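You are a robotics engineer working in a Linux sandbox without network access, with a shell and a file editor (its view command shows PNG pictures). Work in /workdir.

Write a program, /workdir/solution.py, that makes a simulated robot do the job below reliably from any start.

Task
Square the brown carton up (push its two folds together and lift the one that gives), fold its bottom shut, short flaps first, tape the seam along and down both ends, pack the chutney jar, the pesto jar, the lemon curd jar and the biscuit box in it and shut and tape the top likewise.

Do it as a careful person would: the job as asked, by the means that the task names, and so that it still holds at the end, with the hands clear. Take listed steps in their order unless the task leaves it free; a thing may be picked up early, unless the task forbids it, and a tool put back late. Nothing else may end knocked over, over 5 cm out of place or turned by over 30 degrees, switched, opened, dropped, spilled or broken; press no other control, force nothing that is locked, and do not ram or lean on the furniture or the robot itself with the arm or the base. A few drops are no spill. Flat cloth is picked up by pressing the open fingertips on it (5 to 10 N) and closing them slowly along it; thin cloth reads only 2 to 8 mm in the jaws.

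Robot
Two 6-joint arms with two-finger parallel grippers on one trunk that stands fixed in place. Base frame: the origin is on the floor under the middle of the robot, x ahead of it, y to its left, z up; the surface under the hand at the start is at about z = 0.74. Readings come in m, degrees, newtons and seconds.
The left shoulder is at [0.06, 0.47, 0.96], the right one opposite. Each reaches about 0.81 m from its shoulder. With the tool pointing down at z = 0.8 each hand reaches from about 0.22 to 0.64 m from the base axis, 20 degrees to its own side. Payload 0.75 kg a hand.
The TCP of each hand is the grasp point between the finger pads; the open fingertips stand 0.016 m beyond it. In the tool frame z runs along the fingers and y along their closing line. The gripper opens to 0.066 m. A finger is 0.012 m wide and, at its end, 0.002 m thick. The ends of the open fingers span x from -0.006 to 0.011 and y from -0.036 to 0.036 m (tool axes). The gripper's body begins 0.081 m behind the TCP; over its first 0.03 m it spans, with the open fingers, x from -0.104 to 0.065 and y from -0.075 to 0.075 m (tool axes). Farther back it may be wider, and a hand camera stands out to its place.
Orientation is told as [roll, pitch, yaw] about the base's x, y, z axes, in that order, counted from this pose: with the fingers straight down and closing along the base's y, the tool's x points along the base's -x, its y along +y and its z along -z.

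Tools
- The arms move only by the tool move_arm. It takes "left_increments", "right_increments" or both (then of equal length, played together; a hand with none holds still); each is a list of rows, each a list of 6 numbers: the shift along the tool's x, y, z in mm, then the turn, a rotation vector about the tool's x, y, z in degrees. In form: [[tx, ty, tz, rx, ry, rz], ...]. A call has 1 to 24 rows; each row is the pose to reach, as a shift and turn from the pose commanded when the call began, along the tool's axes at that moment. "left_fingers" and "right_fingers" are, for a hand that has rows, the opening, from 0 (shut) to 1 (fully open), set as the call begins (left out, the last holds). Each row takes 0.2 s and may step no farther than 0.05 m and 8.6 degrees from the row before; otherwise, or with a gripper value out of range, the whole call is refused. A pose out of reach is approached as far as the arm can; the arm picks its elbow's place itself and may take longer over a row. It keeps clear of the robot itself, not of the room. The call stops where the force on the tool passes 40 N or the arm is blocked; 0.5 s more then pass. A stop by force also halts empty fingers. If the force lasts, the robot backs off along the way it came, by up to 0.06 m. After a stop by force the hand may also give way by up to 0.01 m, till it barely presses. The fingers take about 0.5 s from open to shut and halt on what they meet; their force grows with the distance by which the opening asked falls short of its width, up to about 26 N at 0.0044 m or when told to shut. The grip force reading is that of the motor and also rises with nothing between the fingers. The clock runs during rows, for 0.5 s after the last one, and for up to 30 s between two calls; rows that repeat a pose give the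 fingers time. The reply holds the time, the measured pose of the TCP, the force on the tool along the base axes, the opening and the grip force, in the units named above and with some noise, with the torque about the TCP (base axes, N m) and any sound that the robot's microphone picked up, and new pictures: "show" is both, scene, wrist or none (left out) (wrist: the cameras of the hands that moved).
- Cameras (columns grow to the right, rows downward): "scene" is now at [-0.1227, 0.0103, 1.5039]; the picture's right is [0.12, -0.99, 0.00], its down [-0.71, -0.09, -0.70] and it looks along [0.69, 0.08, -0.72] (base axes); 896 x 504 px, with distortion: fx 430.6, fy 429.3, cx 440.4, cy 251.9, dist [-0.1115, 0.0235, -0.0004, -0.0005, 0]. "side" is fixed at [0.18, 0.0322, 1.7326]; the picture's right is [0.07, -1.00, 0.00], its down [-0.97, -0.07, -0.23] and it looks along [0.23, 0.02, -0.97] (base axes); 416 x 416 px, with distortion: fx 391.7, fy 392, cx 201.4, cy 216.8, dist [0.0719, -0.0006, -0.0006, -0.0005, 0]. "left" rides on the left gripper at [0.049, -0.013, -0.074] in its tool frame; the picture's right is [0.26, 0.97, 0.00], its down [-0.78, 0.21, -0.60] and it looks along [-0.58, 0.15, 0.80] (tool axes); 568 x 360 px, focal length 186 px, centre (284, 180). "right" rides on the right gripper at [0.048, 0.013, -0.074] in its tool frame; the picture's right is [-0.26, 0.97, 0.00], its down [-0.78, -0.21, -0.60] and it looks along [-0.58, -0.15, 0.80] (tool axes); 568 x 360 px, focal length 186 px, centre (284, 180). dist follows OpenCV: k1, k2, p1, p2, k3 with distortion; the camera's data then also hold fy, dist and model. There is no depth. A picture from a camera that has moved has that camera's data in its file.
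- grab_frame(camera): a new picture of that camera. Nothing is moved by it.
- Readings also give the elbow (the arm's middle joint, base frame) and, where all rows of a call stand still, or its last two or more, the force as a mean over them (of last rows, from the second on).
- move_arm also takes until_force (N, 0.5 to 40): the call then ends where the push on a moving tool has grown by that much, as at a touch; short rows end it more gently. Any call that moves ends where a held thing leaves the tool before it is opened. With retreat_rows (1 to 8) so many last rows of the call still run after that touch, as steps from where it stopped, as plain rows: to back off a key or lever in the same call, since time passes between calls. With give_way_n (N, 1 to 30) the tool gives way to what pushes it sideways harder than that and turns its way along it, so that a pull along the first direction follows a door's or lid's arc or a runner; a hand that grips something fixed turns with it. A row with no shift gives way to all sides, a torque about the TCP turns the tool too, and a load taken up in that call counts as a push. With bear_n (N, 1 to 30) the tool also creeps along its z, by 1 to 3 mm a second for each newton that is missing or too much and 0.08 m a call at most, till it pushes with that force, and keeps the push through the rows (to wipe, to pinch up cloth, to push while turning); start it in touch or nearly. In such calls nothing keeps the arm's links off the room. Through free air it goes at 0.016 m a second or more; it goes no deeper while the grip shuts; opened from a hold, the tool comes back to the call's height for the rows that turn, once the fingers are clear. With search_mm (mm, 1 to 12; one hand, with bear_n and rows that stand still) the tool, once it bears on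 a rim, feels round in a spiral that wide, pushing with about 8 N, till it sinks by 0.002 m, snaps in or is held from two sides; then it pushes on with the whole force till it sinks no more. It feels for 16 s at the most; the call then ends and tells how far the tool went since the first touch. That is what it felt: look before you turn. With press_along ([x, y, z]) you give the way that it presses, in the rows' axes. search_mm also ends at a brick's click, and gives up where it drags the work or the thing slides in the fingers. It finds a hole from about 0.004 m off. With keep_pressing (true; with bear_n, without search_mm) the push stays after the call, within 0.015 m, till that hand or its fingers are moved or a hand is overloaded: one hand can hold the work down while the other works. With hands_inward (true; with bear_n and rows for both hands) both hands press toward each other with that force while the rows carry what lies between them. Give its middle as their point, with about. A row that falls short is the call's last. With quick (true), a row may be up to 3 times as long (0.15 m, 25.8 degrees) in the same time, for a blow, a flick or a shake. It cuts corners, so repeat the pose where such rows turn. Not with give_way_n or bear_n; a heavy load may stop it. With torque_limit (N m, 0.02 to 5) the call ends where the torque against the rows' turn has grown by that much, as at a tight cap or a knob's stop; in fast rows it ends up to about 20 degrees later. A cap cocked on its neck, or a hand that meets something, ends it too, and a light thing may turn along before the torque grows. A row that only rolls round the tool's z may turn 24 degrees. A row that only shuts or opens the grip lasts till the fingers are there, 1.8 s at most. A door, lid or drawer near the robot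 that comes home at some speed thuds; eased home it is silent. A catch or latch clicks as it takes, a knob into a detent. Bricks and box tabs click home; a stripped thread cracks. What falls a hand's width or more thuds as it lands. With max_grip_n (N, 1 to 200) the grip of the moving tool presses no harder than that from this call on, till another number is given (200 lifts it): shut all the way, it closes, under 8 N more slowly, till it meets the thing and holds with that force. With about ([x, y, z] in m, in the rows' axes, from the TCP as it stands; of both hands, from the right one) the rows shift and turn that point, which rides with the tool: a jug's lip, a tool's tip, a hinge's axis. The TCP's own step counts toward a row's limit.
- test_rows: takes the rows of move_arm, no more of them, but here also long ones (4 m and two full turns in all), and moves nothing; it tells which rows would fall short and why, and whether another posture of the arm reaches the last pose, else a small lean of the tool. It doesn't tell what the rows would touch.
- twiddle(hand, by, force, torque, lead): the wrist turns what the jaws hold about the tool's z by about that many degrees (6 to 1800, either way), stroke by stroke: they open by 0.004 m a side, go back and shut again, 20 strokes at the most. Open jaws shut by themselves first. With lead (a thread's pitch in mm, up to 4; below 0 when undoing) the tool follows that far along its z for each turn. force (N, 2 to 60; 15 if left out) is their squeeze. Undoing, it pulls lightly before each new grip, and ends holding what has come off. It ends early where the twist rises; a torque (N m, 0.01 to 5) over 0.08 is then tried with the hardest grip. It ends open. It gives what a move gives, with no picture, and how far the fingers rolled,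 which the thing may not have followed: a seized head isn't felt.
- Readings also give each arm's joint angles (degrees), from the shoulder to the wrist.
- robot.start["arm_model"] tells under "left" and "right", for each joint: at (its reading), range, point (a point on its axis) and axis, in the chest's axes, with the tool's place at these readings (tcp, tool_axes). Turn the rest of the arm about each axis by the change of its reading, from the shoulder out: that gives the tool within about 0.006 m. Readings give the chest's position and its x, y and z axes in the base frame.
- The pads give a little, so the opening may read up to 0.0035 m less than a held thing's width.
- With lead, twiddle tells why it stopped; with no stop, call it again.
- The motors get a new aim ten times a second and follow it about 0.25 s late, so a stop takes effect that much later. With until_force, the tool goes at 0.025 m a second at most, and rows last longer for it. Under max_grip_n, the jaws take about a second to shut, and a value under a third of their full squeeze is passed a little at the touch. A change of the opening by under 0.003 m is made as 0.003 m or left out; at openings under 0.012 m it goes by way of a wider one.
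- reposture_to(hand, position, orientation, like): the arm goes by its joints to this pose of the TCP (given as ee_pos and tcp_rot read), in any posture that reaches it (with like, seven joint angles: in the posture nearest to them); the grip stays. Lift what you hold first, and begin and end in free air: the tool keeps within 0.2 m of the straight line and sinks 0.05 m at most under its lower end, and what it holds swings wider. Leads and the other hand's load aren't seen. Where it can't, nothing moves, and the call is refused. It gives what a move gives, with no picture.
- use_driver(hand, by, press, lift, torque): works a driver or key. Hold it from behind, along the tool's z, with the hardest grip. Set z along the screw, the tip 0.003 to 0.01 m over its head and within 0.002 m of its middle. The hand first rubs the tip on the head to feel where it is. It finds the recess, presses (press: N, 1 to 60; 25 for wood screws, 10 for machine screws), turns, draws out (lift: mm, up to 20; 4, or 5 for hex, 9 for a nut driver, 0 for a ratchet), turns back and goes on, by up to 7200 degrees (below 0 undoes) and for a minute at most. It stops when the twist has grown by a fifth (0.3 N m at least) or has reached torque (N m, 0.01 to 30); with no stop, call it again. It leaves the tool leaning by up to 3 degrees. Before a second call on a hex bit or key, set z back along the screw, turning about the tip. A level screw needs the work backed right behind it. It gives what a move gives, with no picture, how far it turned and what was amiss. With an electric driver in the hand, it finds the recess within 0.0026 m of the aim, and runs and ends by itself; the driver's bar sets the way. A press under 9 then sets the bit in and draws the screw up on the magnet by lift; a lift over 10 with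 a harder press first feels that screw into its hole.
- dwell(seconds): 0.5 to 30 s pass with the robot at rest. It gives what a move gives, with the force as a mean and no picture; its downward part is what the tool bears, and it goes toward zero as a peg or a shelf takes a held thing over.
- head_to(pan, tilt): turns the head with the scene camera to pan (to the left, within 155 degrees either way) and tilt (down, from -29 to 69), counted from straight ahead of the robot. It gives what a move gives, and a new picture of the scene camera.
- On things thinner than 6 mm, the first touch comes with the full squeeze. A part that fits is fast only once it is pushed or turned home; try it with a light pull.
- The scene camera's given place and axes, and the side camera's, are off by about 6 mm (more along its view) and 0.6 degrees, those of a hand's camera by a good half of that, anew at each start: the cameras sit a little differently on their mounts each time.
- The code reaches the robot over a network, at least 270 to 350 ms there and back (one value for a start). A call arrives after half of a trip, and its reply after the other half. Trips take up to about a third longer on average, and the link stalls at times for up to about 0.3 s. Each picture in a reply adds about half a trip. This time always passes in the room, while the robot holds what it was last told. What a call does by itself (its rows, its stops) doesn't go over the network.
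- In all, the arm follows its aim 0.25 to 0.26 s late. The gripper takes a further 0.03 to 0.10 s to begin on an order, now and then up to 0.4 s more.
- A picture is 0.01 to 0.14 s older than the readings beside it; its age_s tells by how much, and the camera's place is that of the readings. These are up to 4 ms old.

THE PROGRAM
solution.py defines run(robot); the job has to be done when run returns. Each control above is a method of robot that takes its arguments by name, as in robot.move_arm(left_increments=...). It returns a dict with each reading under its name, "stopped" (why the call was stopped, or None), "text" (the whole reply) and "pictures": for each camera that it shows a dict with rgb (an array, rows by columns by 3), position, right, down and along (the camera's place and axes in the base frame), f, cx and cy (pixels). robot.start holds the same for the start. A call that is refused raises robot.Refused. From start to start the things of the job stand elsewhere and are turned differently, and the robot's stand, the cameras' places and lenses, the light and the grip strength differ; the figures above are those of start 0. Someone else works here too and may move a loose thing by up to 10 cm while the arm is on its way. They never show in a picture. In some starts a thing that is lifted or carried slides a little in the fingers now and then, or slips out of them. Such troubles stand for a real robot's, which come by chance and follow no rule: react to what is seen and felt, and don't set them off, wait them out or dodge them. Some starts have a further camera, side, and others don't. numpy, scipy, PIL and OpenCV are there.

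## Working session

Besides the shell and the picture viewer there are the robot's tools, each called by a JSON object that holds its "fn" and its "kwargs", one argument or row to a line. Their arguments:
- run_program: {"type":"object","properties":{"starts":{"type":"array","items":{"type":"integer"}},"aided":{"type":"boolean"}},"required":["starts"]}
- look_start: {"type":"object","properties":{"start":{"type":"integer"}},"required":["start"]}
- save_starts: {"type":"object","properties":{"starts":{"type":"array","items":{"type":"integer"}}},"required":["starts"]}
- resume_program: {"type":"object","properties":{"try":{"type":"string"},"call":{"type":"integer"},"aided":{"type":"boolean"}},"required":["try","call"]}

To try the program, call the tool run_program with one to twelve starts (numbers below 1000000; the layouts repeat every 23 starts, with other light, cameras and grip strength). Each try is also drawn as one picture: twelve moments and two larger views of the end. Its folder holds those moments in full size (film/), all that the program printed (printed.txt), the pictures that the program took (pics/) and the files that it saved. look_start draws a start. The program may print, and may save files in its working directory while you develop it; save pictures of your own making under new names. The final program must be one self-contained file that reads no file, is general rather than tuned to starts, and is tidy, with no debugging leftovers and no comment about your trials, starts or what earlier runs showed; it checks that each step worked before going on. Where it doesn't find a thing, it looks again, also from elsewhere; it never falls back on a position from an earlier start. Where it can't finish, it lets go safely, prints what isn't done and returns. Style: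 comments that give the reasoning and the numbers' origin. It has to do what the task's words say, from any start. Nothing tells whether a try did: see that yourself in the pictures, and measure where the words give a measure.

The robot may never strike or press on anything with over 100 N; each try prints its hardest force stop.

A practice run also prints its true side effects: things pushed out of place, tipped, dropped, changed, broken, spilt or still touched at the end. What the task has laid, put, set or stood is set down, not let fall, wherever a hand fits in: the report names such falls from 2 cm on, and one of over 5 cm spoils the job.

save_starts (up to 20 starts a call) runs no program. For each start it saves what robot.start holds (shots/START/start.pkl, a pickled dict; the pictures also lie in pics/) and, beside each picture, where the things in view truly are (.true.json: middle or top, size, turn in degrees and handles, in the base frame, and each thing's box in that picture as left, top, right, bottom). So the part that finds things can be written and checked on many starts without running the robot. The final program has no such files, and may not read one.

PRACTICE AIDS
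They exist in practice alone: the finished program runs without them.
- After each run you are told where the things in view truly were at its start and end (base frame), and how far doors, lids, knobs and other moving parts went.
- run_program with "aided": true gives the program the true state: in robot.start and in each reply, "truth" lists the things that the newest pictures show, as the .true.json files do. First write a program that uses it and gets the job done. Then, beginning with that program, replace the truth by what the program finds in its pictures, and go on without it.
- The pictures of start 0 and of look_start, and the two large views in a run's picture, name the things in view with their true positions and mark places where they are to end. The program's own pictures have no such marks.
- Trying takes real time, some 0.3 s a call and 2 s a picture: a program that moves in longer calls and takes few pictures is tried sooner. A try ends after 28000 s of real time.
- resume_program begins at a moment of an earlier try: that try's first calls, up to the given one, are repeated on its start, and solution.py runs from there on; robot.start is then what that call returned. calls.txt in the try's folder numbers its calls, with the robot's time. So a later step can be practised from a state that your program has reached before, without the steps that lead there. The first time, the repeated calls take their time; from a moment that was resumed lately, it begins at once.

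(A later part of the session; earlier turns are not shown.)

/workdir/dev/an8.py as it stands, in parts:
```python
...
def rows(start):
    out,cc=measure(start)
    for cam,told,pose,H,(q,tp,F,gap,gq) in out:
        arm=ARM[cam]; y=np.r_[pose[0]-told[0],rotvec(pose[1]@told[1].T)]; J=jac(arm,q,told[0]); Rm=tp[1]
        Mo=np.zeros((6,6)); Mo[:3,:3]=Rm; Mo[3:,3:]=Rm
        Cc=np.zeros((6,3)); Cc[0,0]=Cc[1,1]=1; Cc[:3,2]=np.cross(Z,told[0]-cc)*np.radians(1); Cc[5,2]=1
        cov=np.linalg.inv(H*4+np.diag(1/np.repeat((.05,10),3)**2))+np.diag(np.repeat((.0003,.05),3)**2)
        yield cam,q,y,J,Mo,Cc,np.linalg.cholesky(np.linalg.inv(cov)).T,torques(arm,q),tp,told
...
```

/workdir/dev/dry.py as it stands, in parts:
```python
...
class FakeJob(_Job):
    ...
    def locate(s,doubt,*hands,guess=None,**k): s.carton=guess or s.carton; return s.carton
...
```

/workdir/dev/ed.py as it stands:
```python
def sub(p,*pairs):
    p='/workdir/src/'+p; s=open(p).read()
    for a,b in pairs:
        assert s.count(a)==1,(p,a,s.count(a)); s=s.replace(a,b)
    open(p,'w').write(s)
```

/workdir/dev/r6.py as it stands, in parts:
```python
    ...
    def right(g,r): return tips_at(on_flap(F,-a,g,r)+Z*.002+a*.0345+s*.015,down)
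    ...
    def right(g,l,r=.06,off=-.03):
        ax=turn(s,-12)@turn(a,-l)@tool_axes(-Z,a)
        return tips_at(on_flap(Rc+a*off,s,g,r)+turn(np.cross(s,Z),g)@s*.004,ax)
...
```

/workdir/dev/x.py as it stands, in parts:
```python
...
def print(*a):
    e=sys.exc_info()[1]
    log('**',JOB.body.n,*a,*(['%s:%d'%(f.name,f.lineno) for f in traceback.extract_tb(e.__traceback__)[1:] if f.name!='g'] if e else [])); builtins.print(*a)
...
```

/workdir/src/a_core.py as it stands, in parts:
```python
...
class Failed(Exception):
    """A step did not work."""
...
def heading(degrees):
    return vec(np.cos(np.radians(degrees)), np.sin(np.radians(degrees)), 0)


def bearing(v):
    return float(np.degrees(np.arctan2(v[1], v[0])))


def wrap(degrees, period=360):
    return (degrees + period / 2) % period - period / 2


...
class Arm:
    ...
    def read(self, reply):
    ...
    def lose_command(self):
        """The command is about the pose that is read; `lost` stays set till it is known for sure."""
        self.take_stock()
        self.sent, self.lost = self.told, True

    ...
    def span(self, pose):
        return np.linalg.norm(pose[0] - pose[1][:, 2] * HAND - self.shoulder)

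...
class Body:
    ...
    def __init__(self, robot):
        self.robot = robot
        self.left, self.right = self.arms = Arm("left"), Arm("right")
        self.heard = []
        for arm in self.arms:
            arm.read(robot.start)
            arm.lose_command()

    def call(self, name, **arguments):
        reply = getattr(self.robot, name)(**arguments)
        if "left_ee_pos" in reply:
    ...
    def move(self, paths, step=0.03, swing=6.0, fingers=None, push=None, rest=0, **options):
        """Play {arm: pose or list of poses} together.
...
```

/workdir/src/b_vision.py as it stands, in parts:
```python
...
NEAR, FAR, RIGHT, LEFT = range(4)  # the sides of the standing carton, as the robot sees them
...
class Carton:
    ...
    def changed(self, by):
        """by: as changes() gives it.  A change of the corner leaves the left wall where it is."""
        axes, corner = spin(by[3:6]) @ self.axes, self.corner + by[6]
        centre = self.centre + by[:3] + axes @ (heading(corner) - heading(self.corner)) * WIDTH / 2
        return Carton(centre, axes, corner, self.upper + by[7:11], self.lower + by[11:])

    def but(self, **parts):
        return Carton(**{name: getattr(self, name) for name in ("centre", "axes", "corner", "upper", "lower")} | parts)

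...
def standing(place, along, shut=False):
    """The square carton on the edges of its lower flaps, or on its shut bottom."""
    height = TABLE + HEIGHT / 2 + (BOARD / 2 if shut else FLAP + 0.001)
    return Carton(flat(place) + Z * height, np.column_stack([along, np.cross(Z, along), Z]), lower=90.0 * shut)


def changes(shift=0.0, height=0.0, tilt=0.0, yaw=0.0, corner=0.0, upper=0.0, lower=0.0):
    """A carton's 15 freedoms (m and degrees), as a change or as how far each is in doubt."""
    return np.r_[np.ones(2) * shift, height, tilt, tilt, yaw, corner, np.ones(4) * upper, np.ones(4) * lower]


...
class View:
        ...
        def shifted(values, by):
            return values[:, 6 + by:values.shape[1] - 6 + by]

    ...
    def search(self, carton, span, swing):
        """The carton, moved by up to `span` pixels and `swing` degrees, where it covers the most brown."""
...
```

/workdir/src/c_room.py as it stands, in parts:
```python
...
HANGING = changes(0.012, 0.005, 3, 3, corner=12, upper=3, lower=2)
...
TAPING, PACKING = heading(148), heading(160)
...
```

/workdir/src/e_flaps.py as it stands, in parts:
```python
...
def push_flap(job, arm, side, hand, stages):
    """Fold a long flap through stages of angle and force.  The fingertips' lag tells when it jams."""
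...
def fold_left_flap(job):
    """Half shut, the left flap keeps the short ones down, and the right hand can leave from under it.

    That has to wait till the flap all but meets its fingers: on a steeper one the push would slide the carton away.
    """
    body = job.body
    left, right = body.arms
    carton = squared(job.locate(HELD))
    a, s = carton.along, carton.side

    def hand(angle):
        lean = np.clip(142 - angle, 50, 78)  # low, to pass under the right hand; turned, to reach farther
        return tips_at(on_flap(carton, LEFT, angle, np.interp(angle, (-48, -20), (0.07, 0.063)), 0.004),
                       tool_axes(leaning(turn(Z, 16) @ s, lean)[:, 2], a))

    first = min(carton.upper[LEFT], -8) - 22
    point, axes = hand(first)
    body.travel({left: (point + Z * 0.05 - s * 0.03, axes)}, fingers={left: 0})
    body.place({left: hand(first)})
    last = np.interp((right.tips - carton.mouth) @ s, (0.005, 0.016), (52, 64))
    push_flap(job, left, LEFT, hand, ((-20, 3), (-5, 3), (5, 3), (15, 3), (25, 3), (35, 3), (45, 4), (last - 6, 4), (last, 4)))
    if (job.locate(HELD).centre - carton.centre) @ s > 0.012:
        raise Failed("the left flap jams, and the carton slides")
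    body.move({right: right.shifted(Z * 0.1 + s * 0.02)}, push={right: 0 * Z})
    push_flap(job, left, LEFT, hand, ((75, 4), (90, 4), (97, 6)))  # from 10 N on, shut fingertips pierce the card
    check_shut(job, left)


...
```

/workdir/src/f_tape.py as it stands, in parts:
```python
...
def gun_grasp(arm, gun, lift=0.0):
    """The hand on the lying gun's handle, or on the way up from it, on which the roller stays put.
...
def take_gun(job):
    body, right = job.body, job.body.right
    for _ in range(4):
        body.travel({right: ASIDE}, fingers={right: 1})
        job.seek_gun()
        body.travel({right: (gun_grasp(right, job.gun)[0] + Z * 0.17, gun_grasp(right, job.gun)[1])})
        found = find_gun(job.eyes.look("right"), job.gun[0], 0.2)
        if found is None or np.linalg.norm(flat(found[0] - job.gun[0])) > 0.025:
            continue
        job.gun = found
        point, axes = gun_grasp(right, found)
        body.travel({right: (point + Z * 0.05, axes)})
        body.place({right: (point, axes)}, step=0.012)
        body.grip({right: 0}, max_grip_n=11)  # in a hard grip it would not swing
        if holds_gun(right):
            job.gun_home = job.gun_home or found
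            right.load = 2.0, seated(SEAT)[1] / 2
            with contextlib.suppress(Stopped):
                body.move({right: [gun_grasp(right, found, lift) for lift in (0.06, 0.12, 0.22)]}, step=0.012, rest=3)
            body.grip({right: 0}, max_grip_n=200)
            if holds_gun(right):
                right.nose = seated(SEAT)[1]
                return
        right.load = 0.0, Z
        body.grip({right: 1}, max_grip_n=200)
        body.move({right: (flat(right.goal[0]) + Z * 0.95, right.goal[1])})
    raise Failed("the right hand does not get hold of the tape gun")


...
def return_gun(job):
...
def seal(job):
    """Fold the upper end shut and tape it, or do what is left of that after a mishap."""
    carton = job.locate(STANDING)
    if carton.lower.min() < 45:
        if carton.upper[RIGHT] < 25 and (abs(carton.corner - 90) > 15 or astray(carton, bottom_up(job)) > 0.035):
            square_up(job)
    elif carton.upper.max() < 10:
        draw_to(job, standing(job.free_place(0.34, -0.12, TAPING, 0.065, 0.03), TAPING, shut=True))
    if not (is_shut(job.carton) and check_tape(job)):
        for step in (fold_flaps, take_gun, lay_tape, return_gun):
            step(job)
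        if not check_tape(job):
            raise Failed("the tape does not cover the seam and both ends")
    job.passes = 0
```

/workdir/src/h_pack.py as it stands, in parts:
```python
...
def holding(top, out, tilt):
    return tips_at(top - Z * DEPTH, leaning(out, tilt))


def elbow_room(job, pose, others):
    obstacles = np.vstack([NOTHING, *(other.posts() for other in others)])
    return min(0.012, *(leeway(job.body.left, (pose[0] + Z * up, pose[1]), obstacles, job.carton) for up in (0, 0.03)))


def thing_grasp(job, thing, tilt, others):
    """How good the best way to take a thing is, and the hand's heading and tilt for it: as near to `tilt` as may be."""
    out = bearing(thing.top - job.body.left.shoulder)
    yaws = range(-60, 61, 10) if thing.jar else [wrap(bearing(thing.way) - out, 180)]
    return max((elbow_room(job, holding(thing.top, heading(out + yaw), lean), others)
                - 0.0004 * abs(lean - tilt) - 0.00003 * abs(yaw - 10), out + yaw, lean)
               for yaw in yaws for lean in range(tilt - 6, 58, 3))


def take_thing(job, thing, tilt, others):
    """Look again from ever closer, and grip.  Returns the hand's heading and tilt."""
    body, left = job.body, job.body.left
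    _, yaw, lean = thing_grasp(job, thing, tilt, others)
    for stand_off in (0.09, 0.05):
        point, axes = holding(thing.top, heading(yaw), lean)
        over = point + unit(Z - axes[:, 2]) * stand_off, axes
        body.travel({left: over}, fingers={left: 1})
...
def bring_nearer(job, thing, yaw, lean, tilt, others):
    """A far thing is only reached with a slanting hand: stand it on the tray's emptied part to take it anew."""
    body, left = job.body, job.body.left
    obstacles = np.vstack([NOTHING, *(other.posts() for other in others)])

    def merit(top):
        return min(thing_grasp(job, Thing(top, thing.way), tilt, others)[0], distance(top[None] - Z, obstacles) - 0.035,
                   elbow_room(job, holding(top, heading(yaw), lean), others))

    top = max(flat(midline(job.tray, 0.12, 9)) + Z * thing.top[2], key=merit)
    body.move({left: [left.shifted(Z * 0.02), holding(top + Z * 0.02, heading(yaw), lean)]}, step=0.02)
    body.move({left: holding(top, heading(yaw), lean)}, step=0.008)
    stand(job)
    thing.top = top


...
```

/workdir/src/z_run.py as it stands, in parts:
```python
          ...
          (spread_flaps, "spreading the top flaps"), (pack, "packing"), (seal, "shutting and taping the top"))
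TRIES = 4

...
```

```bash
cd /workdir && cat src/c_room.py
```

```text
# ----------------------------------------------------------------------------
# What must not be touched, and the state of the job.
# ----------------------------------------------------------------------------
PARKED = vec(40, -9, 96, 0, 93, 5)  # either arm's joints with the hand high on its own side
ASIDE = vec(0, -9, 96, 0, 93, 0)  # the same, out of the scene camera's way


def block(x, y, z):
    return np.array(list(itertools.product(*(np.linspace(a, b, int((b - a) / 0.025) + 2) for a, b in (x, y, z)))))


# The gripper in the tool's frame: rail, depth camera, hand camera, wrist, and the open fingers' backs.
GRIPPER = np.vstack([block((-0.023, 0.023), (-0.075, 0.075), (-0.111, -0.081)),
                     block((-0.104, -0.04), (-0.022, 0.022), (-0.13, -0.085)),
                     block((0.037, 0.065), (-0.026, 0.026), (-0.088, -0.06)),
                     block((-0.035, 0.035), (-0.035, 0.035), (-0.24, -0.111))])
FINGERS = np.array([(x * width, y * back, z) for z, width, back in ((0.014, 0.006, 0.036), (-0.01, 0.011, 0.047),
                                                                    (-0.03, 0.015, 0.056), (-0.055, 0.02, 0.065))
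                    for x in (-1, 1) for y in (-1, 1)])


def posts(points, radius, top):
    """Obstacles are upright cylinders: x, y, radius and height of the top."""
    return np.array([(*point[:2], radius, top) for point in points]).reshape(-1, 4)


NOTHING = posts([], 0, 0)


def gun_posts(front, nose):
    """The lying tape gun, from its handle's front end: handle, roll, and the arm that bears the roller."""
    left = np.cross(Z, nose)
    return np.vstack([posts(np.linspace(front, front - nose * 0.125, 7), 0.015, TABLE + 0.045),
                      posts([front + nose * 0.058 + left * 0.03], 0.053, TABLE + 0.06),
                      posts(np.linspace(front, front + nose * 0.155 - left * 0.03, 7), 0.02, TABLE + 0.06)])


def midline(points, half, count):
    middle = points.mean(0)
    way = np.linalg.svd(points - middle)[2][0]
    return np.linspace(middle - way * half, middle + way * half, count)


def distance(points, obstacles):
    """From the nearest of the points to the nearest obstacle."""
    beside = np.linalg.norm(points[:, None, :2] - obstacles[:, :2], axis=2) - obstacles[:, 2]
    return np.maximum(beside, points[:, 2:] - obstacles[:, 3]).min(initial=1)


def leeway(arm, pose, obstacles, carton=None):
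    """How far (m) the hand at this pose is from trouble; below 0 it is in it.

    A degree to a joint's limit or to a nearly straight wrist counts as 3 mm.  The robot's own platform ends
    at x = 0.2 and z = 0.82, and the robot refuses to bring a wrist within 0.12 m of its shoulder's axis.
    """
    found = arm.postures(pose)
    if not found or arm.span(pose) > REACH:
        return -1.0
    wrist = pose[0] - pose[1][:, 2] * HAND - arm.shoulder
    points = pose[0] + np.vstack([GRIPPER, FINGERS]) @ pose[1].T
    margins = [room(found[0]) * 0.003, (found[0][4] - 15) * 0.003, np.hypot(*wrist[:2]) - 0.12,
               np.maximum(points[:, 0] - 0.2, points[:, 2] - 0.82).min(), distance(points, obstacles)]
    if carton:
        middles, axes, halves = carton.boards()
        margins.append((abs(np.einsum("bij,nbj->nbi", axes, points[:, None] - middles)) - halves).max(2).min())
    return min(margins)


# How far the carton's freedoms are in doubt when it is looked for, in each of its states.
FLAT = changes(0.02, 0.003, 0.3, 5)
LYING = changes(0.02, 0.001, 0.5, 6, corner=12, upper=2, lower=2)
HANGING = changes(0.012, 0.005, 3, 3, corner=12, upper=3, lower=2)
STANDING = changes(0.015, 0.001, 0.5, 6, corner=8, upper=12, lower=2)
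HELD = changes(0.008, 0.001, 0.5, 4, corner=3, upper=10, lower=1)
TAPED = changes(0.015, 0.001, 0.5, 6, corner=1, upper=2, lower=2)
WIDE = 20, 14, 10, 7, 5, 4, 3  # how many pixels off an edge is sought, round by round, after a rough guess


class Job:
    """The robot, and what it has seen."""

    def __init__(self, robot):
        self.body = Body(robot)
        self.eyes = Eyes(self.body)
        self.carton = self.edge = self.tray = self.gun = None
        self.gun_home = None  # where the tape gun lay, till it is put back
        self.aloft = ()  # the arms that hold the carton off the table
        self.carried = None  # the thing to pack that is in the left hand
        self.packed = []
        self.passes = 0  # with the tape gun, over the seam that is in work

    def views(self, arm, spot):
        """Pictures to seek a thing in: the scene camera's, then a hand's from above round `spot`."""
        yield self.eyes.look()
        for swing in (0, -25, 25):
            out = turn(Z, swing) @ unit(flat(spot - arm.shoulder))
            self.body.travel({arm: tips_at(flat(spot) - out * 0.14 + Z * 0.97, leaning(out, 5))}, fingers={arm: 1})
            yield self.eyes.look(arm.name)

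    def seek(self, name, finder, arm, spot):
        for view in self.views(arm, spot):
            found = finder(view)
            if found is not None:
                return found
        raise Failed(f"the {name} is nowhere to be seen")

    def survey(self):
        """Look over the table with the arms aside."""
        self.body.travel(dict.fromkeys(self.body.arms, ASIDE))
        self.edge = find_table_edge(self.eyes.look())
        self.tray = self.seek("tray", find_tray, self.body.left, vec(0.5, 0.2, 0))
        self.seek_gun()

    def seek_gun(self):
        right = self.body.right
        ahead = flat(right.shoulder) + X * 0.42
        self.gun = self.seek("tape gun", lambda view: find_gun(view, ahead, 0.35), right, ahead)

    def obstacles(self):
        """The tray, the row of things down its middle, and the tape gun."""
        return np.vstack([posts(self.tray, 0.002, TABLE + 0.013), gun_posts(*self.gun),
                          posts(midline(self.tray, 0.14, 12), 0.03, TRAY_FLOOR + JAR[1])])

    def locate(self, doubt, *hands, guess=None):
        """Find the carton near where it should be; failing that, farther off, and then with all cameras."""
        guess = guess or self.carton
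        views = [self.eyes.look(camera) for camera in ("scene", *(arm.name for arm in hands))]
        carton, shares = self.eyes.fit(guess, doubt, views)
        for more in ((), [arm for arm in self.body.arms if arm.offsets.any() and arm not in hands]):
            if shares[0] < 0.75:
                views += [self.eyes.look(arm.name) for arm in more]
                other, others = self.eyes.fit(views[0].search(guess, 110, 50), doubt, views, WIDE)
                if others[0] > shares[0]:
                    carton, shares = other, others
        if shares[0] < 0.5:
            raise Failed("the carton does not look as it should")
        self.carton = carton
        return carton

    def relocate(self, *options):
        """After a mishap: of several (guess, doubt) as to how the carton is now, take what fits the picture best."""
        view = self.eyes.look()
        carton, shares = max((self.eyes.fit(start, doubt, [view], WIDE) for guess, doubt in options
                              for start in (guess, view.search(guess, 110, 50))), key=lambda fit: fit[1][0])
        if shares[0] < 0.6:
            raise Failed("the carton does not look as it should")
        self.carton = carton
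        return carton

    def free_place(self, x, y, along, overhang, gap):
        """The place for the standing carton nearest to (x, y) that has its middle `overhang` behind the
        table's edge and keeps `gap` from the tray.
        """
        place = vec(max(x, self.edge + overhang), y, TABLE)
        corners = np.array([along * i * 0.104 + np.cross(Z, along) * j * 0.079 for i, j in ((1, 1), (1, -1), (-1, -1), (-1, 1))])
        while distance(rim(place + corners), self.obstacles()) < gap and place[1] > -0.14:
            place -= Y * 0.005
        return place


# The seam's direction.  For taping, the right hand has to reach round both ends with the gun; for packing,
# the left hand has to reach down into the far corners.
TAPING, PACKING = heading(148), heading(160)

# Postures that look at the flat carton and between them move every joint widely: of some hundred such
# postures, the seven that leave the least doubt in the fingertips' place (0.8 mm).
VIEWPOINTS = {
    "left": ((43, 35, 85, 78, 55, -55), (43, 48, 42, 31, 88, -96), (81, 37, 70, -63, 69, -135), (79, 29, 96, -74, 55, -92),
             (77, 41, 60, -40, 76, 23), (76, 45, 44, -21, 86, 88), (32, 53, 51, 73, 81, 111)),
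    "right": ((6, 34, 70, 53, 98, 117), (72, 47, 47, -28, 105, 54), (79, 19, 110, -68, 81, 14), (84, 34, 86, -56, 89, -108),
              (79, 37, 75, -54, 102, -144), (21, 36, 55, 28, 92, -160), (18, 22, 100, 55, 65, -20))}


def calibrate(job):
    """Use the flat carton as a target to find the joints' offsets and how the three cameras are mounted.

    As read, the fingertips are up to 15 mm and 6 degrees off; afterwards they agree with the pictures to 1 or 2 mm.
    """
    body, eyes = job.body, job.eyes
    for _ in range(3):
        job.locate(FLAT)
        views = [eyes.look()]
        for arm in body.arms:
            for q in VIEWPOINTS[arm.name]:
                body.travel({arm: vec(*q)}, fingers={arm: 1}, rest=2)
                views.append(eyes.look(arm.name))
            body.travel({arm: PARKED})
        views.append(eyes.look())
        before = dict(eyes.errors)
        carton, shares = eyes.fit(lying(job.carton.wall(LEFT)[0], job.carton.along), changes(0.02, 0.0005, 0.1, 3), views,
                                  (36, 30, 20, 12, 8, 5, 4, 3, 3), learn=True)
        if min(shares[0], shares[-1]) > 0.7 and np.median(shares) > 0.7:
            job.carton = carton
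            for arm in body.arms:
                arm.offsets = eyes.errors[arm.name][6:]
                body.reposture(arm, ASIDE)
            return
        eyes.errors = before  # the carton was moved meanwhile
    raise Failed("the cameras do not agree about the carton")
```

```bash
cd /workdir && W=200 ./TR 124_start115 526 560; for r in runs/12[34]*; do echo -n "$(basename $r): "; grep -E "bring_nearer|put_in" $r/trace.txt | python3 -c "
import sys,re,numpy as np
o=[]
for l in sys.stdin:
    m=re.search(r'^(\d+) (\w+):(\d+) l\(([-\d ]+)\) lag\(([-\d ]+)\) F\(([-\d ]+)\)',l)
    if m:
        F=np.linalg.norm([float(x) for x in m[6].split()]); 
        if F>22: o.append('%s %s:%s (%s) %.0f'%(m[1],m[2][:5],m[3],m[4],F))
print(o)
"; done
```

```text
526 take_thing:2093 l(664 205 883) lag(-0 -2 0) F(-13 7 0)
527 take_thing:2094 l(666 202 883) lag(-2 1 -0) F(2 -1 2)
529 take_thing:2093 l(673 199 844) lag(1 2 -0) F(-14 5 2)
530 take_thing:2094 l(674 201 844) lag(-0 -0 0) F(-15 8 -0)
532 take_thing:2101 l(684 199 795) lag(-0 -0 0) F(-15 7 2)
533 take_thing:2102 l(682 199 788) lag(1 -0 7) F(18 -8 -3)
534 take_thing:2102 l(681 200 785) lag(3 -1 10) F(19 -8 -4) g50.6
535 bring_nearer:2143 l(670 202 785) lag(-238 28 30) F(-15 8 -2) g50.6
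536 stand:2116 l(672 202 788) lag(-2 -0 -3) F(-2 0 -5) g50.6
537 stand:2116 l(674 201 791) lag(-4 0 -6) F(-2 0 -4)
538 stand:2118 l(664 205 858) lag(-5 -0 -14) F(16 -7 -1)
539 let_go:2228 l(663 205 858) lag(-4 -1 -14) F(15 -6 -1) r(297 -271 1067) lag(-0 -0 -1) F(1 1 -2) g45.7
540 let_go:2231 l(641 211 1019) lag(-0 -3 -14) F(-4 2 -4)
541 let_go:2234 l(299 272 1069) lag(0 -3 -4) F(6 -4 3)
543 let_go:2234 r(300 -269 1071) lag(-1 -0 -6) F(-5 -3 -4) g45.7
546 sight_things:2057 l(427 278 1001) lag(0 -1 -1) F(-6 3 -2)
548 sight_things:2057 l(452 217 1001) lag(-0 -0 -1) F(-6 6 -3)
550 take_thing:2093 l(657 207 883) lag(-1 -1 0) F(-12 7 -0)
551 take_thing:2094 l(656 207 875) lag(1 -1 8) F(13 -6 -1)
553 take_thing:2093 l(667 203 843) lag(0 1 1) F(-13 6 1)
554 take_thing:2094 l(669 203 844) lag(-1 1 0) F(4 -3 2)
556 take_thing:2101 l(676 202 795) lag(1 0 -0) F(-13 6 2)
557 take_thing:2102 l(676 201 795) lag(1 1 0) F(11 -7 -1)
558 take_thing:2102 l(675 203 795) lag(2 -0 0) F(-9 4 0) g50.9
559 bring_nearer:2143 l(431 230 811) lag(2 -1 4) F(5 -4 -5) g50.9
560 bring_nearer:2144 l(432 229 795) lag(1 1 0) F(1 -0 4) g50.9
123_start10: []
123_start22: []
123_start47: []
123_start48: []
123_start5: []
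123_start52: ['482 put_i:2162 (366 -77 880) 22']
123_start57: []
123_start62: []
124_start115: []
124_start118: []
124_start122: []
124_start123: []
124_start124: []
124_start127: []
124_start128: []
124_start129: []
124_start130: ['483 put_i:2170 (422 -41 882) 23']
124_start132: []
124_start133: ['524 put_i:2170 (411 -52 883) 22']
124_start134: []
```

```bash
cd /workdir && ./L 124_start123 '.' | sed -n '/fold_short_flaps call/,/take_gun call/p' | cut -c1-210 | head -70
```

```text
== fold_short_flaps call 195 t 344
#196 fold_short_flaps:1533 sh(95) T (372 -85 866) yaw 148 tilt 0 c81 u(15 15 -4 -8) | d(5 -5 -2) r(0 0 -0) c-0 u(3 1 0 0)
#199 check_unmoved:1451 sh(92) T (372 -85 866) yaw 148 tilt 0 c81 u(15 15 -4 -8) | d(5 -5 -2) r(0 0 -0) c-0 u(3 1 -0 1)
#211 fold_short_flaps:1542 sh(95) T (371 -93 866) yaw 144 tilt 0 c87 u(104 92 -4 -15) | d(5 -4 -2) r(-0 0 -0) c-0 u(-2 -2 -0 0)
== fold_left_flap call 215 t 374
#216 fold_left_flap:1586 sh(97) T (371 -93 866) yaw 144 tilt 0 c87 u(95 95 -4 -15) | d(4 -4 -2) r(-0 0 -0) c-0 u(-5 -7 -0 -0)
#229 fold_left_flap:1600 sh(99) T (370 -95 866) yaw 144 tilt 0 c87 u(97 98 -4 56) | d(5 -4 -3) r(0 0 -0) c0 u(-7 -12 0 3)
** 233 While shutting and taping the bottom: a long flap does not lie flat. seal:1900 fold_flaps:1666 fold_left_flap:1604 check_shut:1576
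== let_go call 233 t 398
#241 seal:1892 sh(94) T (334 -145 866) yaw 146 tilt 0 c87 u(79 88 -4 26) | d(6 -5 -3) r(0 0 0) c0 u(6 -9 1 -0)
== square_up' call 241 t 411
#243 take_flaps:1461 sh(94) T (334 -145 866) yaw 146 tilt 0 c87 u(79 88 -4 26) | d(6 -5 -4) r(0 0 0) c0 u(6 -9 0 -0)
#251 lift_standing_tube:1321 sh(96) T (320 -105 883) yaw -153 tilt 6 c87 u(78 88 -5 25) | d(5 -5 -4) r(0 0 -0) c0 u(6 -10 -0 -0)
#256 set_down:1362 sh(52 62 25) x3 T (360 -89 882) yaw 148 tilt 5 c87 u(78 88 -5 25) | d(1 -4 4) r(1 -3 -0) c-0 u(-78 -90 4 -23)
#269 set_down:1368 sh(64 56 44) x3 T (366 -78 866) yaw 148 tilt 0 c87 u(78 88 -1 24) | d(7 -4 -0) r(-0 -0 -0) c-0 u(-78 -88 -1 -20)
== fold_flaps' call 269 t 448
#273 take_flaps:1461 sh(14 5 19) x3 T (366 -78 866) yaw 148 tilt 0 c87 u(78 88 -1 24) | d(7 -4 -0) r(-0 -0 -0) c-0 u(-78 -88 -0 -20)
#285 take_flaps:1461 sh(20 5 18) x3 T (366 -78 866) yaw 148 tilt 0 c87 u(78 88 -1 24) | d(6 -4 -0) r(-0 -0 0) c-0 u(-78 -88 -0 -20)
#297 take_flaps:1461 sh(28 5 15) x3 T (366 -78 866) yaw 148 tilt 0 c87 u(78 88 -1 24) | d(6 -4 -1) r(-0 -0 0) c-0 u(-78 -88 -0 -20)
** 305 While shutting and taping the bottom: the hands do not get hold of the flaps. seal:1900 fold_flaps:1663 loosen_short_flaps:1485 take_flaps:1468
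== let_go' call 305 t 495
#312 seal:1892 sh(92) T (366 -78 866) yaw 148 tilt 0 c87 u(78 88 -1 24) | d(5 -4 -2) r(0 0 0) c-0 u(7 -8 0 0)
== fold_flaps'' call 312 t 503
#313 loosen_short_flaps:1489 sh(92) T (366 -78 866) yaw 148 tilt 0 c87 u(78 88 -1 24) | d(5 -5 -2) r(0 0 0) c-0 u(7 -9 0 0)
== fold_short_flaps' call 313 t 503
#314 fold_short_flaps:1533 sh(92) T (366 -78 866) yaw 148 tilt 0 c87 u(78 88 -1 24) | d(5 -5 -2) r(0 0 0) c-0 u(7 -9 0 0)
#317 check_unmoved:1451 sh(95) T (366 -78 866) yaw 148 tilt 0 c87 u(78 88 -1 24) | d(5 -5 -3) r(0 0 0) c0 u(7 -12 0 1)
#325 fold_short_flaps:1542 sh(92) T (366 -81 866) yaw 149 tilt 0 c87 u(103 94 -1 24) | d(5 -3 -2) r(0 0 -0) c0 u(-0 -6 -0 1)
== fold_left_flap' call 329 t 530
#330 fold_left_flap:1586 sh(98) T (366 -81 866) yaw 149 tilt 0 c87 u(97 98 -1 24) | d(6 -4 -2) r(0 0 -0) c-0 u(-7 -8 -0 1)
#343 fold_left_flap:1600 sh(98) T (366 -82 866) yaw 149 tilt 0 c87 u(98 99 -1 62) | d(5 -5 -3) r(0 -0 -0) c0 u(-8 -11 1 2)
#349 fold_right_flap:1610 sh(98) T (363 -87 866) yaw 149 tilt 0 c87 u(90 90 -1 90) | d(6 -4 -3) r(1 -0 -0) c0 u(0 -6 1 0)
#362 hold_seam:1636 sh(98) T (366 -85 866) yaw 149 tilt 0 c87 u(90 90 90 90) | d(5 -4 -3) r(0 0 -0) c-0 u(0 -8 -0 0)
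#372 hold_seam:1655 sh(99) T (365 -86 866) yaw 149 tilt 0 c88 u(90 90 90 90) | d(6 -5 -3) r(0 0 -0) c0 u(0 -4 -0 1)
== take_gun call 372 t 591
```

```bash
cd /workdir && W=200 ./TR 124_start123 215 241; for r in runs/12[34]*; do echo -n "$(basename $r): "; grep -E "fold_left_flap:.*T \(|fold_right_flap:.*T \(" $r/log.txt | sed -E 's/.*(fold_[a-z]+)_flap:([0-9]+) sh[^T]*T \(([-0-9]+) ([-0-9]+) [0-9]+\) yaw ([0-9]+) tilt 0 c([0-9]+) u\(([-0-9 ]+)\).*/[\3,\4 y\5 \7]/' | sed -n '2,3p;5,6p' | tr '\n' ' '; echo; done
```

```text
215 fold_short_flaps:1559 l(299 269 1065) lag(-0 0 1) F(-5 3 -4)
217 fold_left_flap:1596 l(466 24 1014) lag(-1 -0 1) F(-8 5 0)
218 fold_left_flap:1597 l(445 -1 965) lag(2 1 1) F(1 -0 2)
219 fold_left_flap:1597 l(447 -1 961) lag(0 0 5) F(-6 3 2)
220 fold_left_flap:1599 l(427 -21 973) lag(9 6 -1) F(11 -7 -3)
221 fold_left_flap:1599 l(423 -29 975) lag(4 1 1) F(8 -3 -3)
222 fold_left_flap:1599 l(419 -36 975) lag(2 -1 2) F(12 -5 -2)
223 fold_left_flap:1599 l(414 -43 975) lag(-0 -2 2) F(4 1 -2)
224 fold_left_flap:1599 l(409 -51 971) lag(-2 -3 2) F(-6 8 4)
225 fold_left_flap:1599 l(405 -57 967) lag(-4 -5 2) F(1 4 5)
226 fold_left_flap:1599 l(400 -66 959) lag(-3 -4 2) F(-0 6 6)
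227 fold_left_flap:1599 l(396 -71 952) lag(-4 -4 2) F(-7 11 8)
228 fold_left_flap:1599 l(398 -73 950) lag(-8 -6 -1) F(2 4 8)
230 fold_left_flap:1602 r(359 -120 1012) lag(-2 -2 0) F(0 0 -5)
231 fold_left_flap:1603 l(385 -83 935) lag(1 -1 -1) F(-1 -0 -2)
232 fold_left_flap:1603 l(384 -83 908) lag(-0 -3 10) F(-10 10 0)
233 fold_left_flap:1603 l(386 -80 895) lag(-3 -6 16) F(-9 8 0)
234 let_go:2228 l(386 -79 893) lag(1 -1 2) F(10 -9 -2) r(359 -120 1014) lag(-0 -0 -0) F(-2 -1 -1)
235 let_go:2231 l(402 -45 1009) lag(-1 0 0) F(-1 -0 -4)
236 let_go:2234 l(299 269 1067) lag(-1 1 -2) F(6 -5 3)
238 let_go:2234 r(297 -270 1064) lag(2 1 1) F(5 5 2)
123_start10: [387,-118 y144 96 95 -2 48] [385,-122 y144 90 90 -2 90] [358,-115 y147 97 96 -21 66] [358,-115 y147 90 90 -21 90] 
123_start22: [368,-106 y147 97 98 -4 50] [363,-109 y146 90 90 -4 90] [336,-119 y147 96 96 -21 61] [336,-119 y147 90 90 -21 90] 
123_start47: [369,-100 y146 96 96 -4 48] [364,-104 y146 90 90 -4 90] [356,-100 y148 89 89 53 71] [355,-103 y148 90 90 53 90] 
123_start48: [380,-97 y146 97 98 -4 52] [379,-99 y146 90 90 -4 90] [339,-117 y147 97 97 -22 62] [339,-117 y147 90 90 -22 90] 
123_start5: [364,-107 y145 96 97 -3 60] [364,-107 y145 90 90 -3 90] [331,-117 y147 95 96 -22 65] [331,-117 y147 90 90 -22 90] 
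123_start52: [387,-99 y146 97 96 -4 44] [382,-103 y146 90 90 -4 90] [358,-112 y147 96 96 -22 67] [358,-112 y147 90 90 -22 90] 
123_start57: [363,-99 y143 96 96 -4 65] [362,-103 y143 90 90 -4 90] [359,-102 y144 89 89 53 71] [358,-103 y144 90 90 53 90] 
123_start62: [390,-102 y144 99 99 -4 53] [388,-106 y144 90 90 -4 90] [359,-118 y147 96 97 -22 64] [359,-118 y147 90 90 -22 90] 
124_start115: [365,-103 y143 98 99 -4 56] [359,-112 y143 90 90 -4 90] [330,-120 y146 97 97 -21 62] [330,-120 y146 90 90 -21 90] 
124_start118: [367,-101 y145 96 96 -4 54] [363,-107 y145 90 90 -4 90] [331,-117 y148 95 95 -22 66] [331,-117 y148 90 90 -22 90] 
124_start122: [389,-95 y145 96 98 -4 56] [385,-103 y145 90 90 -4 90] [366,-92 y153 88 88 52 70] [366,-94 y153 90 90 52 90] 
124_start123: [370,-95 y144 97 98 -4 56] [366,-81 y149 97 98 -1 24] [363,-87 y149 90 90 -1 90] [334,-114 y147 94 94 -22 -22] 
124_start124: [390,-118 y144 97 98 -4 56] [388,-122 y144 90 90 -4 90] [357,-120 y146 97 97 -22 65] [357,-120 y146 90 90 -22 90] 
124_start127: [367,-96 y145 97 98 -4 52] [362,-102 y145 90 90 -4 90] [337,-118 y147 97 96 -22 63] [337,-118 y147 90 90 -22 90] 
124_start128: [369,-101 y145 97 98 -4 52] [365,-107 y145 90 90 -4 90] [334,-117 y147 96 96 -21 63] [334,-117 y147 90 90 -21 90] 
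124_start129: [367,-93 y147 98 99 -3 56] [361,-99 y147 90 90 -3 90] [334,-118 y148 98 97 -22 65] [334,-118 y148 90 90 -22 90] 
124_start130: [384,-105 y142 97 98 -4 70] [384,-105 y142 90 90 -4 90] [358,-122 y147 97 97 -22 68] [358,-122 y147 90 90 -22 90] 
124_start132: [375,-101 y146 97 98 -3 57] [368,-111 y147 90 90 -3 90] [337,-119 y148 95 95 -22 64] [337,-119 y148 90 90 -22 90] 
124_start133: [388,-103 y142 96 98 -4 64] [388,-103 y142 90 90 -4 90] [357,-115 y147 95 95 -22 63] [357,-115 y147 90 90 -22 90] 
124_start134: [362,-102 y143 98 98 -4 56] [359,-108 y144 90 90 -4 90] [332,-122 y147 99 98 -22 65] [332,-122 y147 90 90 -22 90] 
```

```bash
cd /workdir && sed -n '/^def lift_standing_tube/,$p' src/d_square.py
```

```text
def lift_standing_tube(job, place):
    """Take a tube that already stands, but askew, by its right flap."""
    body, right = job.body, job.body.right
    tube = take_flaps(job, {right: lambda carton: nip(carton, RIGHT, carton.upper[RIGHT], carton.along, 0, 0.02)})
    job.aloft, start = (right,), right.pose
    hung = long_flaps(body, place + vec(-0.02, -0.02, 0), np.interp(tube.corner, (30, 90), (-115, -155)), tube.corner)[right]
    body.place({right: [right.shifted(Z * 0.02), hung]}, step=0.012, swing=4)
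    job.locate(HANGING, guess=tube.carried(start, right.pose))


def bend_square(job, place):
    """The left hand takes the other long flap, both bend the hanging tube square, and the right sets it down."""
    body = job.body
    left, right = body.arms
    for _ in range(3):
        along = unit(flat(job.carton.along))
        point, axes = pinch(job.carton.crease(LEFT)[0] - along * 0.04, np.cross(along, Z), 0, along)
        # Wider open, the inner finger would land on the short flap next to this one.
        body.travel({left: (point + Z * 0.06 + Y * 0.02, axes)}, fingers={left: 0.42})
        body.place({left: (point + Z * 0.045, axes)})
        body.move({left: (point, axes)}, step=0.015)
        body.grip({left: 0})
        if holds_card(left) and left.lag[2] > -0.008:
            break
        body.grip({left: 0.42})
        body.move({left: left.shifted(Z * 0.07)})
        job.locate(HANGING, left)
    else:
        raise Failed("the left hand does not get hold of the tube's flap")
    # The creases spring back by about 47 degrees: bent to their limit of 135 they leave the tube square.
    # A crease is stiff till it has once been bent by 20 degrees.  The left flap is loosened here, for a
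    # push to fold it later; the right one stays stiff, for the short flaps to square the tube against.
    for x, y, yaw, corner, spreads in (
            (-0.025, -0.03, -135, 60, (5, 5)), (-0.015, 0, -160, 90, (20, 5)), (-0.015, 0.01, -178, 112, (40, 5)),
            (-0.015, 0.01, -180, 118, (68, 5)), (-0.015, 0.01, -177, 148, (52, 5)), (-0.015, 0.01, -175, 122, (30, 5)),
            (-0.025, 0.02, -172, 104, (-8, 6))):
        if corner > min(job.carton.corner, 89):
            body.move(long_flaps(body, place + vec(x, y, 0), yaw, corner, spreads), step=0.01, swing=4)
    body.grip({left: 0.7})
    body.move({left: left.shifted(Z * 0.05 + Y * 0.03)})
    body.travel({left: PARKED})


def set_down(job, place):
    """The right hand, which holds the right long flap, stands the tube on `place`."""
    body, right = job.body, job.body.right
    over = long_flaps(body, place, bearing(TAPING), 90)[right]
    body.place({right: over}, step=0.01, swing=4)
    tube = job.locate(HANGING, guess=standing(place, TAPING).changed(changes(height=0.02)))
    body.move({right: right.shifted(flat(place - tube.centre) - Z * 0.008)}, step=0.01)
    body.feel({right: -Z}, 0.025, lag=0.002, step=0.003)
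    job.aloft = ()
    body.grip({right: 0.7})
    body.move({right: right.shifted(Z * 0.06)})
    job.locate(STANDING, guess=standing(place, TAPING).but(corner=tube.corner))


def sight_flat(job, view):
    """Seek the flat carton all over the table."""
    carton, shares = job.eyes.fit(view.search(lying(vec(0.46, -0.08, 0), -Y), 120, 60), FLAT, [view])
    job.carton = carton if shares[0] > 0.6 else None
    return job.carton


def get_ready(job):
    """Find the things, bring the flat carton between the hands and calibrate on it."""
    body = job.body
    for arm in body.arms:
        body.reposture(arm, ASIDE)
    body.call("head_to", pan=-5, tilt=52)  # the head then stays, so that its camera's calibration holds
    job.survey()
    job.seek("carton", lambda view: sight_flat(job, view), body.right, vec(0.45, -0.15, 0))
    drag_flat(job, squaring_place(job), 0.04)
    calibrate(job)
    job.survey()


def bottom_up(job):
    """The carton as it is to stand while its bottom is shut."""
    return standing(job.free_place(0.365, -0.09, TAPING, 0.08, 0.03), TAPING)


def astray(carton, goal):
    return max(np.linalg.norm(flat(carton.crease(end)[0] - goal.crease(end)[0])) for end in (NEAR, FAR))


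def square_up(job):
    """Make a square tube of the carton and stand it bottom up."""
    place = flat(bottom_up(job).centre) + Z * TABLE
    bending = vec(0.345, place[1] + 0.01, TABLE)
    if job.carton.up[2] < 0.5:
        open_tube(job)
        lift_tube(job, bending)
    else:
        lift_standing_tube(job, bending)
    if job.carton.upper[FAR] < 30:  # folded short flaps would be in the way
        bend_square(job, bending)
    set_down(job, place)
    if abs(job.carton.corner - 90) > 15:
        raise Failed("the tube does not stay square")
```

```bash
cd /workdir && for r in runs/12[34]*; do echo -n "$(basename $r): "; python3 - $r <<'E'
import sys,re,numpy as np
L=[l for l in open(sys.argv[1]+'/trace.txt') if 'fold_left_flap' in l]
s=np.array([-.574,-.819,0]); o=[]
for i,l in enumerate(L):
    if ' r(' in l:
        q=[]
        for k in (i-3,i-2,i-1,i+1):
            m=re.search(r'lag\(([-\d ]+)\)',L[k]); v=np.array([float(x) for x in m[1].split()]); q.append('%.0f/%.0f'%(v@s,-v[2]))
        o.append(' '.join(q))
print(' | '.join(o))
E
done
```

```text
123_start10: 4/3 4/3 9/8 6/10 | 5/-0 4/-1 5/-2 6/2
123_start22: 0/1 3/5 7/9 4/13 | 3/2 1/-1 4/3 5/3
123_start47: 3/-1 6/3 9/7 4/13 | -8/-4 -5/-5 -5/-3 -2/-1 | 1/0 1/0 6/3 5/2
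123_start48: 1/6 0/5 5/10 6/13 | -0/2 -0/2 2/3 3/4
123_start5: 3/6 1/4 2/6 5/7 | 3/1 3/0 3/-0 4/3
123_start52: 7/1 10/4 13/8 4/14 | 3/-0 3/-1 4/-1 4/3
123_start57: 4/-1 4/-3 4/-2 3/5 | -10/-3 -5/-3 -5/-3 -3/-0
123_start62: 5/-1 5/1 8/3 3/8 | 5/1 3/-0 4/-0 5/3
124_start115: 3/1 3/1 5/4 5/10 | 2/1 2/1 3/2 4/3
124_start118: 3/4 2/3 3/4 3/12 | 2/2 1/-0 2/-0 3/4
124_start122: 3/1 4/2 6/3 2/9 | -8/-3 -5/-4 -4/-4 -3/0
124_start123: 5/-2 6/-2 10/1 0/1 | -4/-1 0/-0 3/4 5/7 | 5/2 5/1 5/1 5/3
124_start124: 0/1 1/2 4/4 4/10 | 1/1 1/1 1/0 2/2
124_start127: 1/2 2/4 6/8 5/12 | 1/-0 3/-1 3/1 4/4
124_start128: 1/3 1/3 5/7 6/11 | 1/1 0/-0 3/1 4/3
124_start129: 1/3 1/4 4/4 5/11 | 1/-1 1/-2 3/-0 3/3
124_start130: 5/-3 4/-6 6/-4 2/4 | 4/1 4/-0 4/-1 5/3
124_start132: 2/2 2/2 3/3 4/10 | 3/2 1/-0 1/-0 3/2
124_start133: 5/-1 6/0 6/-0 1/5 | 3/1 4/1 5/2 5/4
124_start134: 2/-2 3/-2 6/3 3/7 | 1/-0 1/-1 3/-0 3/1
```

```bash
cd /workdir && cat > /tmp/e.py <<'E'
exec(open('/workdir/dev/ed.py').read())
sub('f_tape.py',
("""            with contextlib.suppress(Stopped):
                body.move({right: [gun_grasp(right, found, lift) for lift in (0.06, 0.12, 0.22)]}, step=0.012, rest=3)
""","""            with contextlib.suppress(Stopped):  # a slip's stop would take the push off a left hand that has no rows
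                body.move({right: [gun_grasp(right, found, lift) for lift in (0.06, 0.12, 0.22)], body.left: body.left.goal},
                          step=0.012, rest=3)
"""),
("""            raise Failed("the tape does not cover the seam and both ends")
    job.passes = 0""","""            raise Failed("the tape does not cover the seam and both ends")
    job.passes = 0
    if job.gun_home:  # it has slipped out on its way back
        take_gun(job)
        return_gun(job)"""))
sub('a_core.py',
("""                for arm in self.arms:
                    arm.lose_command()
                    if row and row[2] != arm.name and arm in rows:  # the other moving hand keeps that row's command
                        arm.sent = rows[arm][:first + int(row[1])][-1]
""","""                for arm in self.arms:
                    if row and row[2] != arm.name and arm in rows:  # the other hand keeps that row's command
                        arm.sent, arm.lost = rows[arm][:first + int(row[1])][-1], True
                    else:
                        arm.lose_command()
"""))
sub('e_flaps.py',
("""    body.move({right: right.shifted(Z * 0.1 + s * 0.02)}, push={right: 0 * Z})
    push_flap(job, left, LEFT, hand, ((75""","""    # Pressed harder sideways than down, the carton would shoot away as the right hand lets go.
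    body.move({left: left.shifted(-s * np.clip(left.lag @ (s + Z) - 0.002, 0, 0.008))})
    body.move({right: right.shifted(Z * 0.1 + s * 0.02)}, push={right: 0 * Z})
    push_flap(job, left, LEFT, hand, ((75"""))
sub('d_square.py',
("""    tube = job.locate(HANGING, guess=standing(place, TAPING).changed(changes(height=0.02)))
""","""    stood = standing(place, TAPING).but(upper=np.maximum(job.carton.upper, 0))
    tube = job.locate(HANGING, guess=stood.changed(changes(height=0.02)))
"""),
("""guess=standing(place, TAPING).but(corner=tube.corner))""","""guess=stood.but(corner=tube.corner))"""))
sub('h_pack.py',
("""    \"\"\"How good the best way to take a thing is, and the hand's heading and tilt for it: as near to `tilt` as may be.\"\"\"
    out = bearing(thing.top - job.body.left.shoulder)
    yaws = range(-60, 61, 10) if thing.jar else [wrap(bearing(thing.way) - out, 180)]
    return max((elbow_room(job, holding(thing.top, heading(out + yaw), lean), others)
                - 0.0004 * abs(lean - tilt) - 0.00003 * abs(yaw - 10), out + yaw, lean)
               for yaw in yaws for lean in range(tilt - 6, 58, 3))
""","""    \"\"\"How good the best way to take a thing is, and the hand's heading and tilt for it: as near to `tilt` as may be.

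    With the wrist over 0.57 m from the shoulder, the joints' friction may read as 40 N.
    \"\"\"
    left = job.body.left
    out = bearing(thing.top - left.shoulder)

    def merit(yaw, lean):
        pose = holding(thing.top, heading(out + yaw), lean)
        return (elbow_room(job, pose, others) - 0.3 * max(left.span(pose) - 0.57, 0)
                - 0.0004 * abs(lean - tilt) - 0.00003 * abs(yaw - 10))

    yaws = range(-60, 61, 10) if thing.jar else [wrap(bearing(thing.way) - out, 180)]
    return max((merit(yaw, lean), out + yaw, lean) for yaw in yaws for lean in range(tilt - 6, 58, 3))
"""),
("""    body.move({left: [left.shifted(Z * 0.02), holding(top + Z * 0.02, heading(yaw), lean)]}, step=0.02)
""","""    body.move({left: left.shifted(Z * 0.02)}, step=0.007)
    body.move({left: holding(top + Z * 0.02, heading(yaw), lean)}, step=0.02)
"""))
sub('z_run.py',("TRIES = 4","TRIES = 6"))
E
python3 /tmp/e.py; grep -n "def but" -A8 src/b_vision.py; grep -n "class H" -A6 dev/t1.py; cat dev/t1.py | head -80
```

```text
30:    def but(self, **parts):
31-        return Carton(**{name: getattr(self, name) for name in ("centre", "axes", "corner", "upper", "lower")} | parts)
32-
33-    def carried(self, start, end):
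34-        """The carton after the hand that holds it has gone from the pose `start` to the pose `end`."""
35-        change = end[1] @ start[1].T
36-        return self.but(centre=end[0] + change @ (self.centre - start[0]), axes=change @ self.axes)
37-
38-    @property
exec(open('/workdir/dev/dry.py').read())
for l in map(int,sys.argv[2:]):
    print('######',l); j=FakeJob(l); w=sys.argv[1]
    if 'q' in w: play(j,square_up)
    j.carton=standing(j.free_place(0.365, -0.09, TAPING, 0.08, 0.03)+vec(float(os.environ.get('DX',0)),float(os.environ.get('DY',0)),0),heading(float(os.environ.get('YAW',148))))
    if 'b' in w: play(j,seal)
    j.carton=j.carton.but(upper=90)
    if 'f' in w: play(j,turn_over,spread_flaps)
    j.carton=standing(j.free_place(0.34, -0.055+max(0,j.edge-.28), PACKING, 0.06, 0.015),PACKING,True).but(upper=-26)
    if 'p' in w: play(j,pack)
    if 't' in w: play(j,seal)
```

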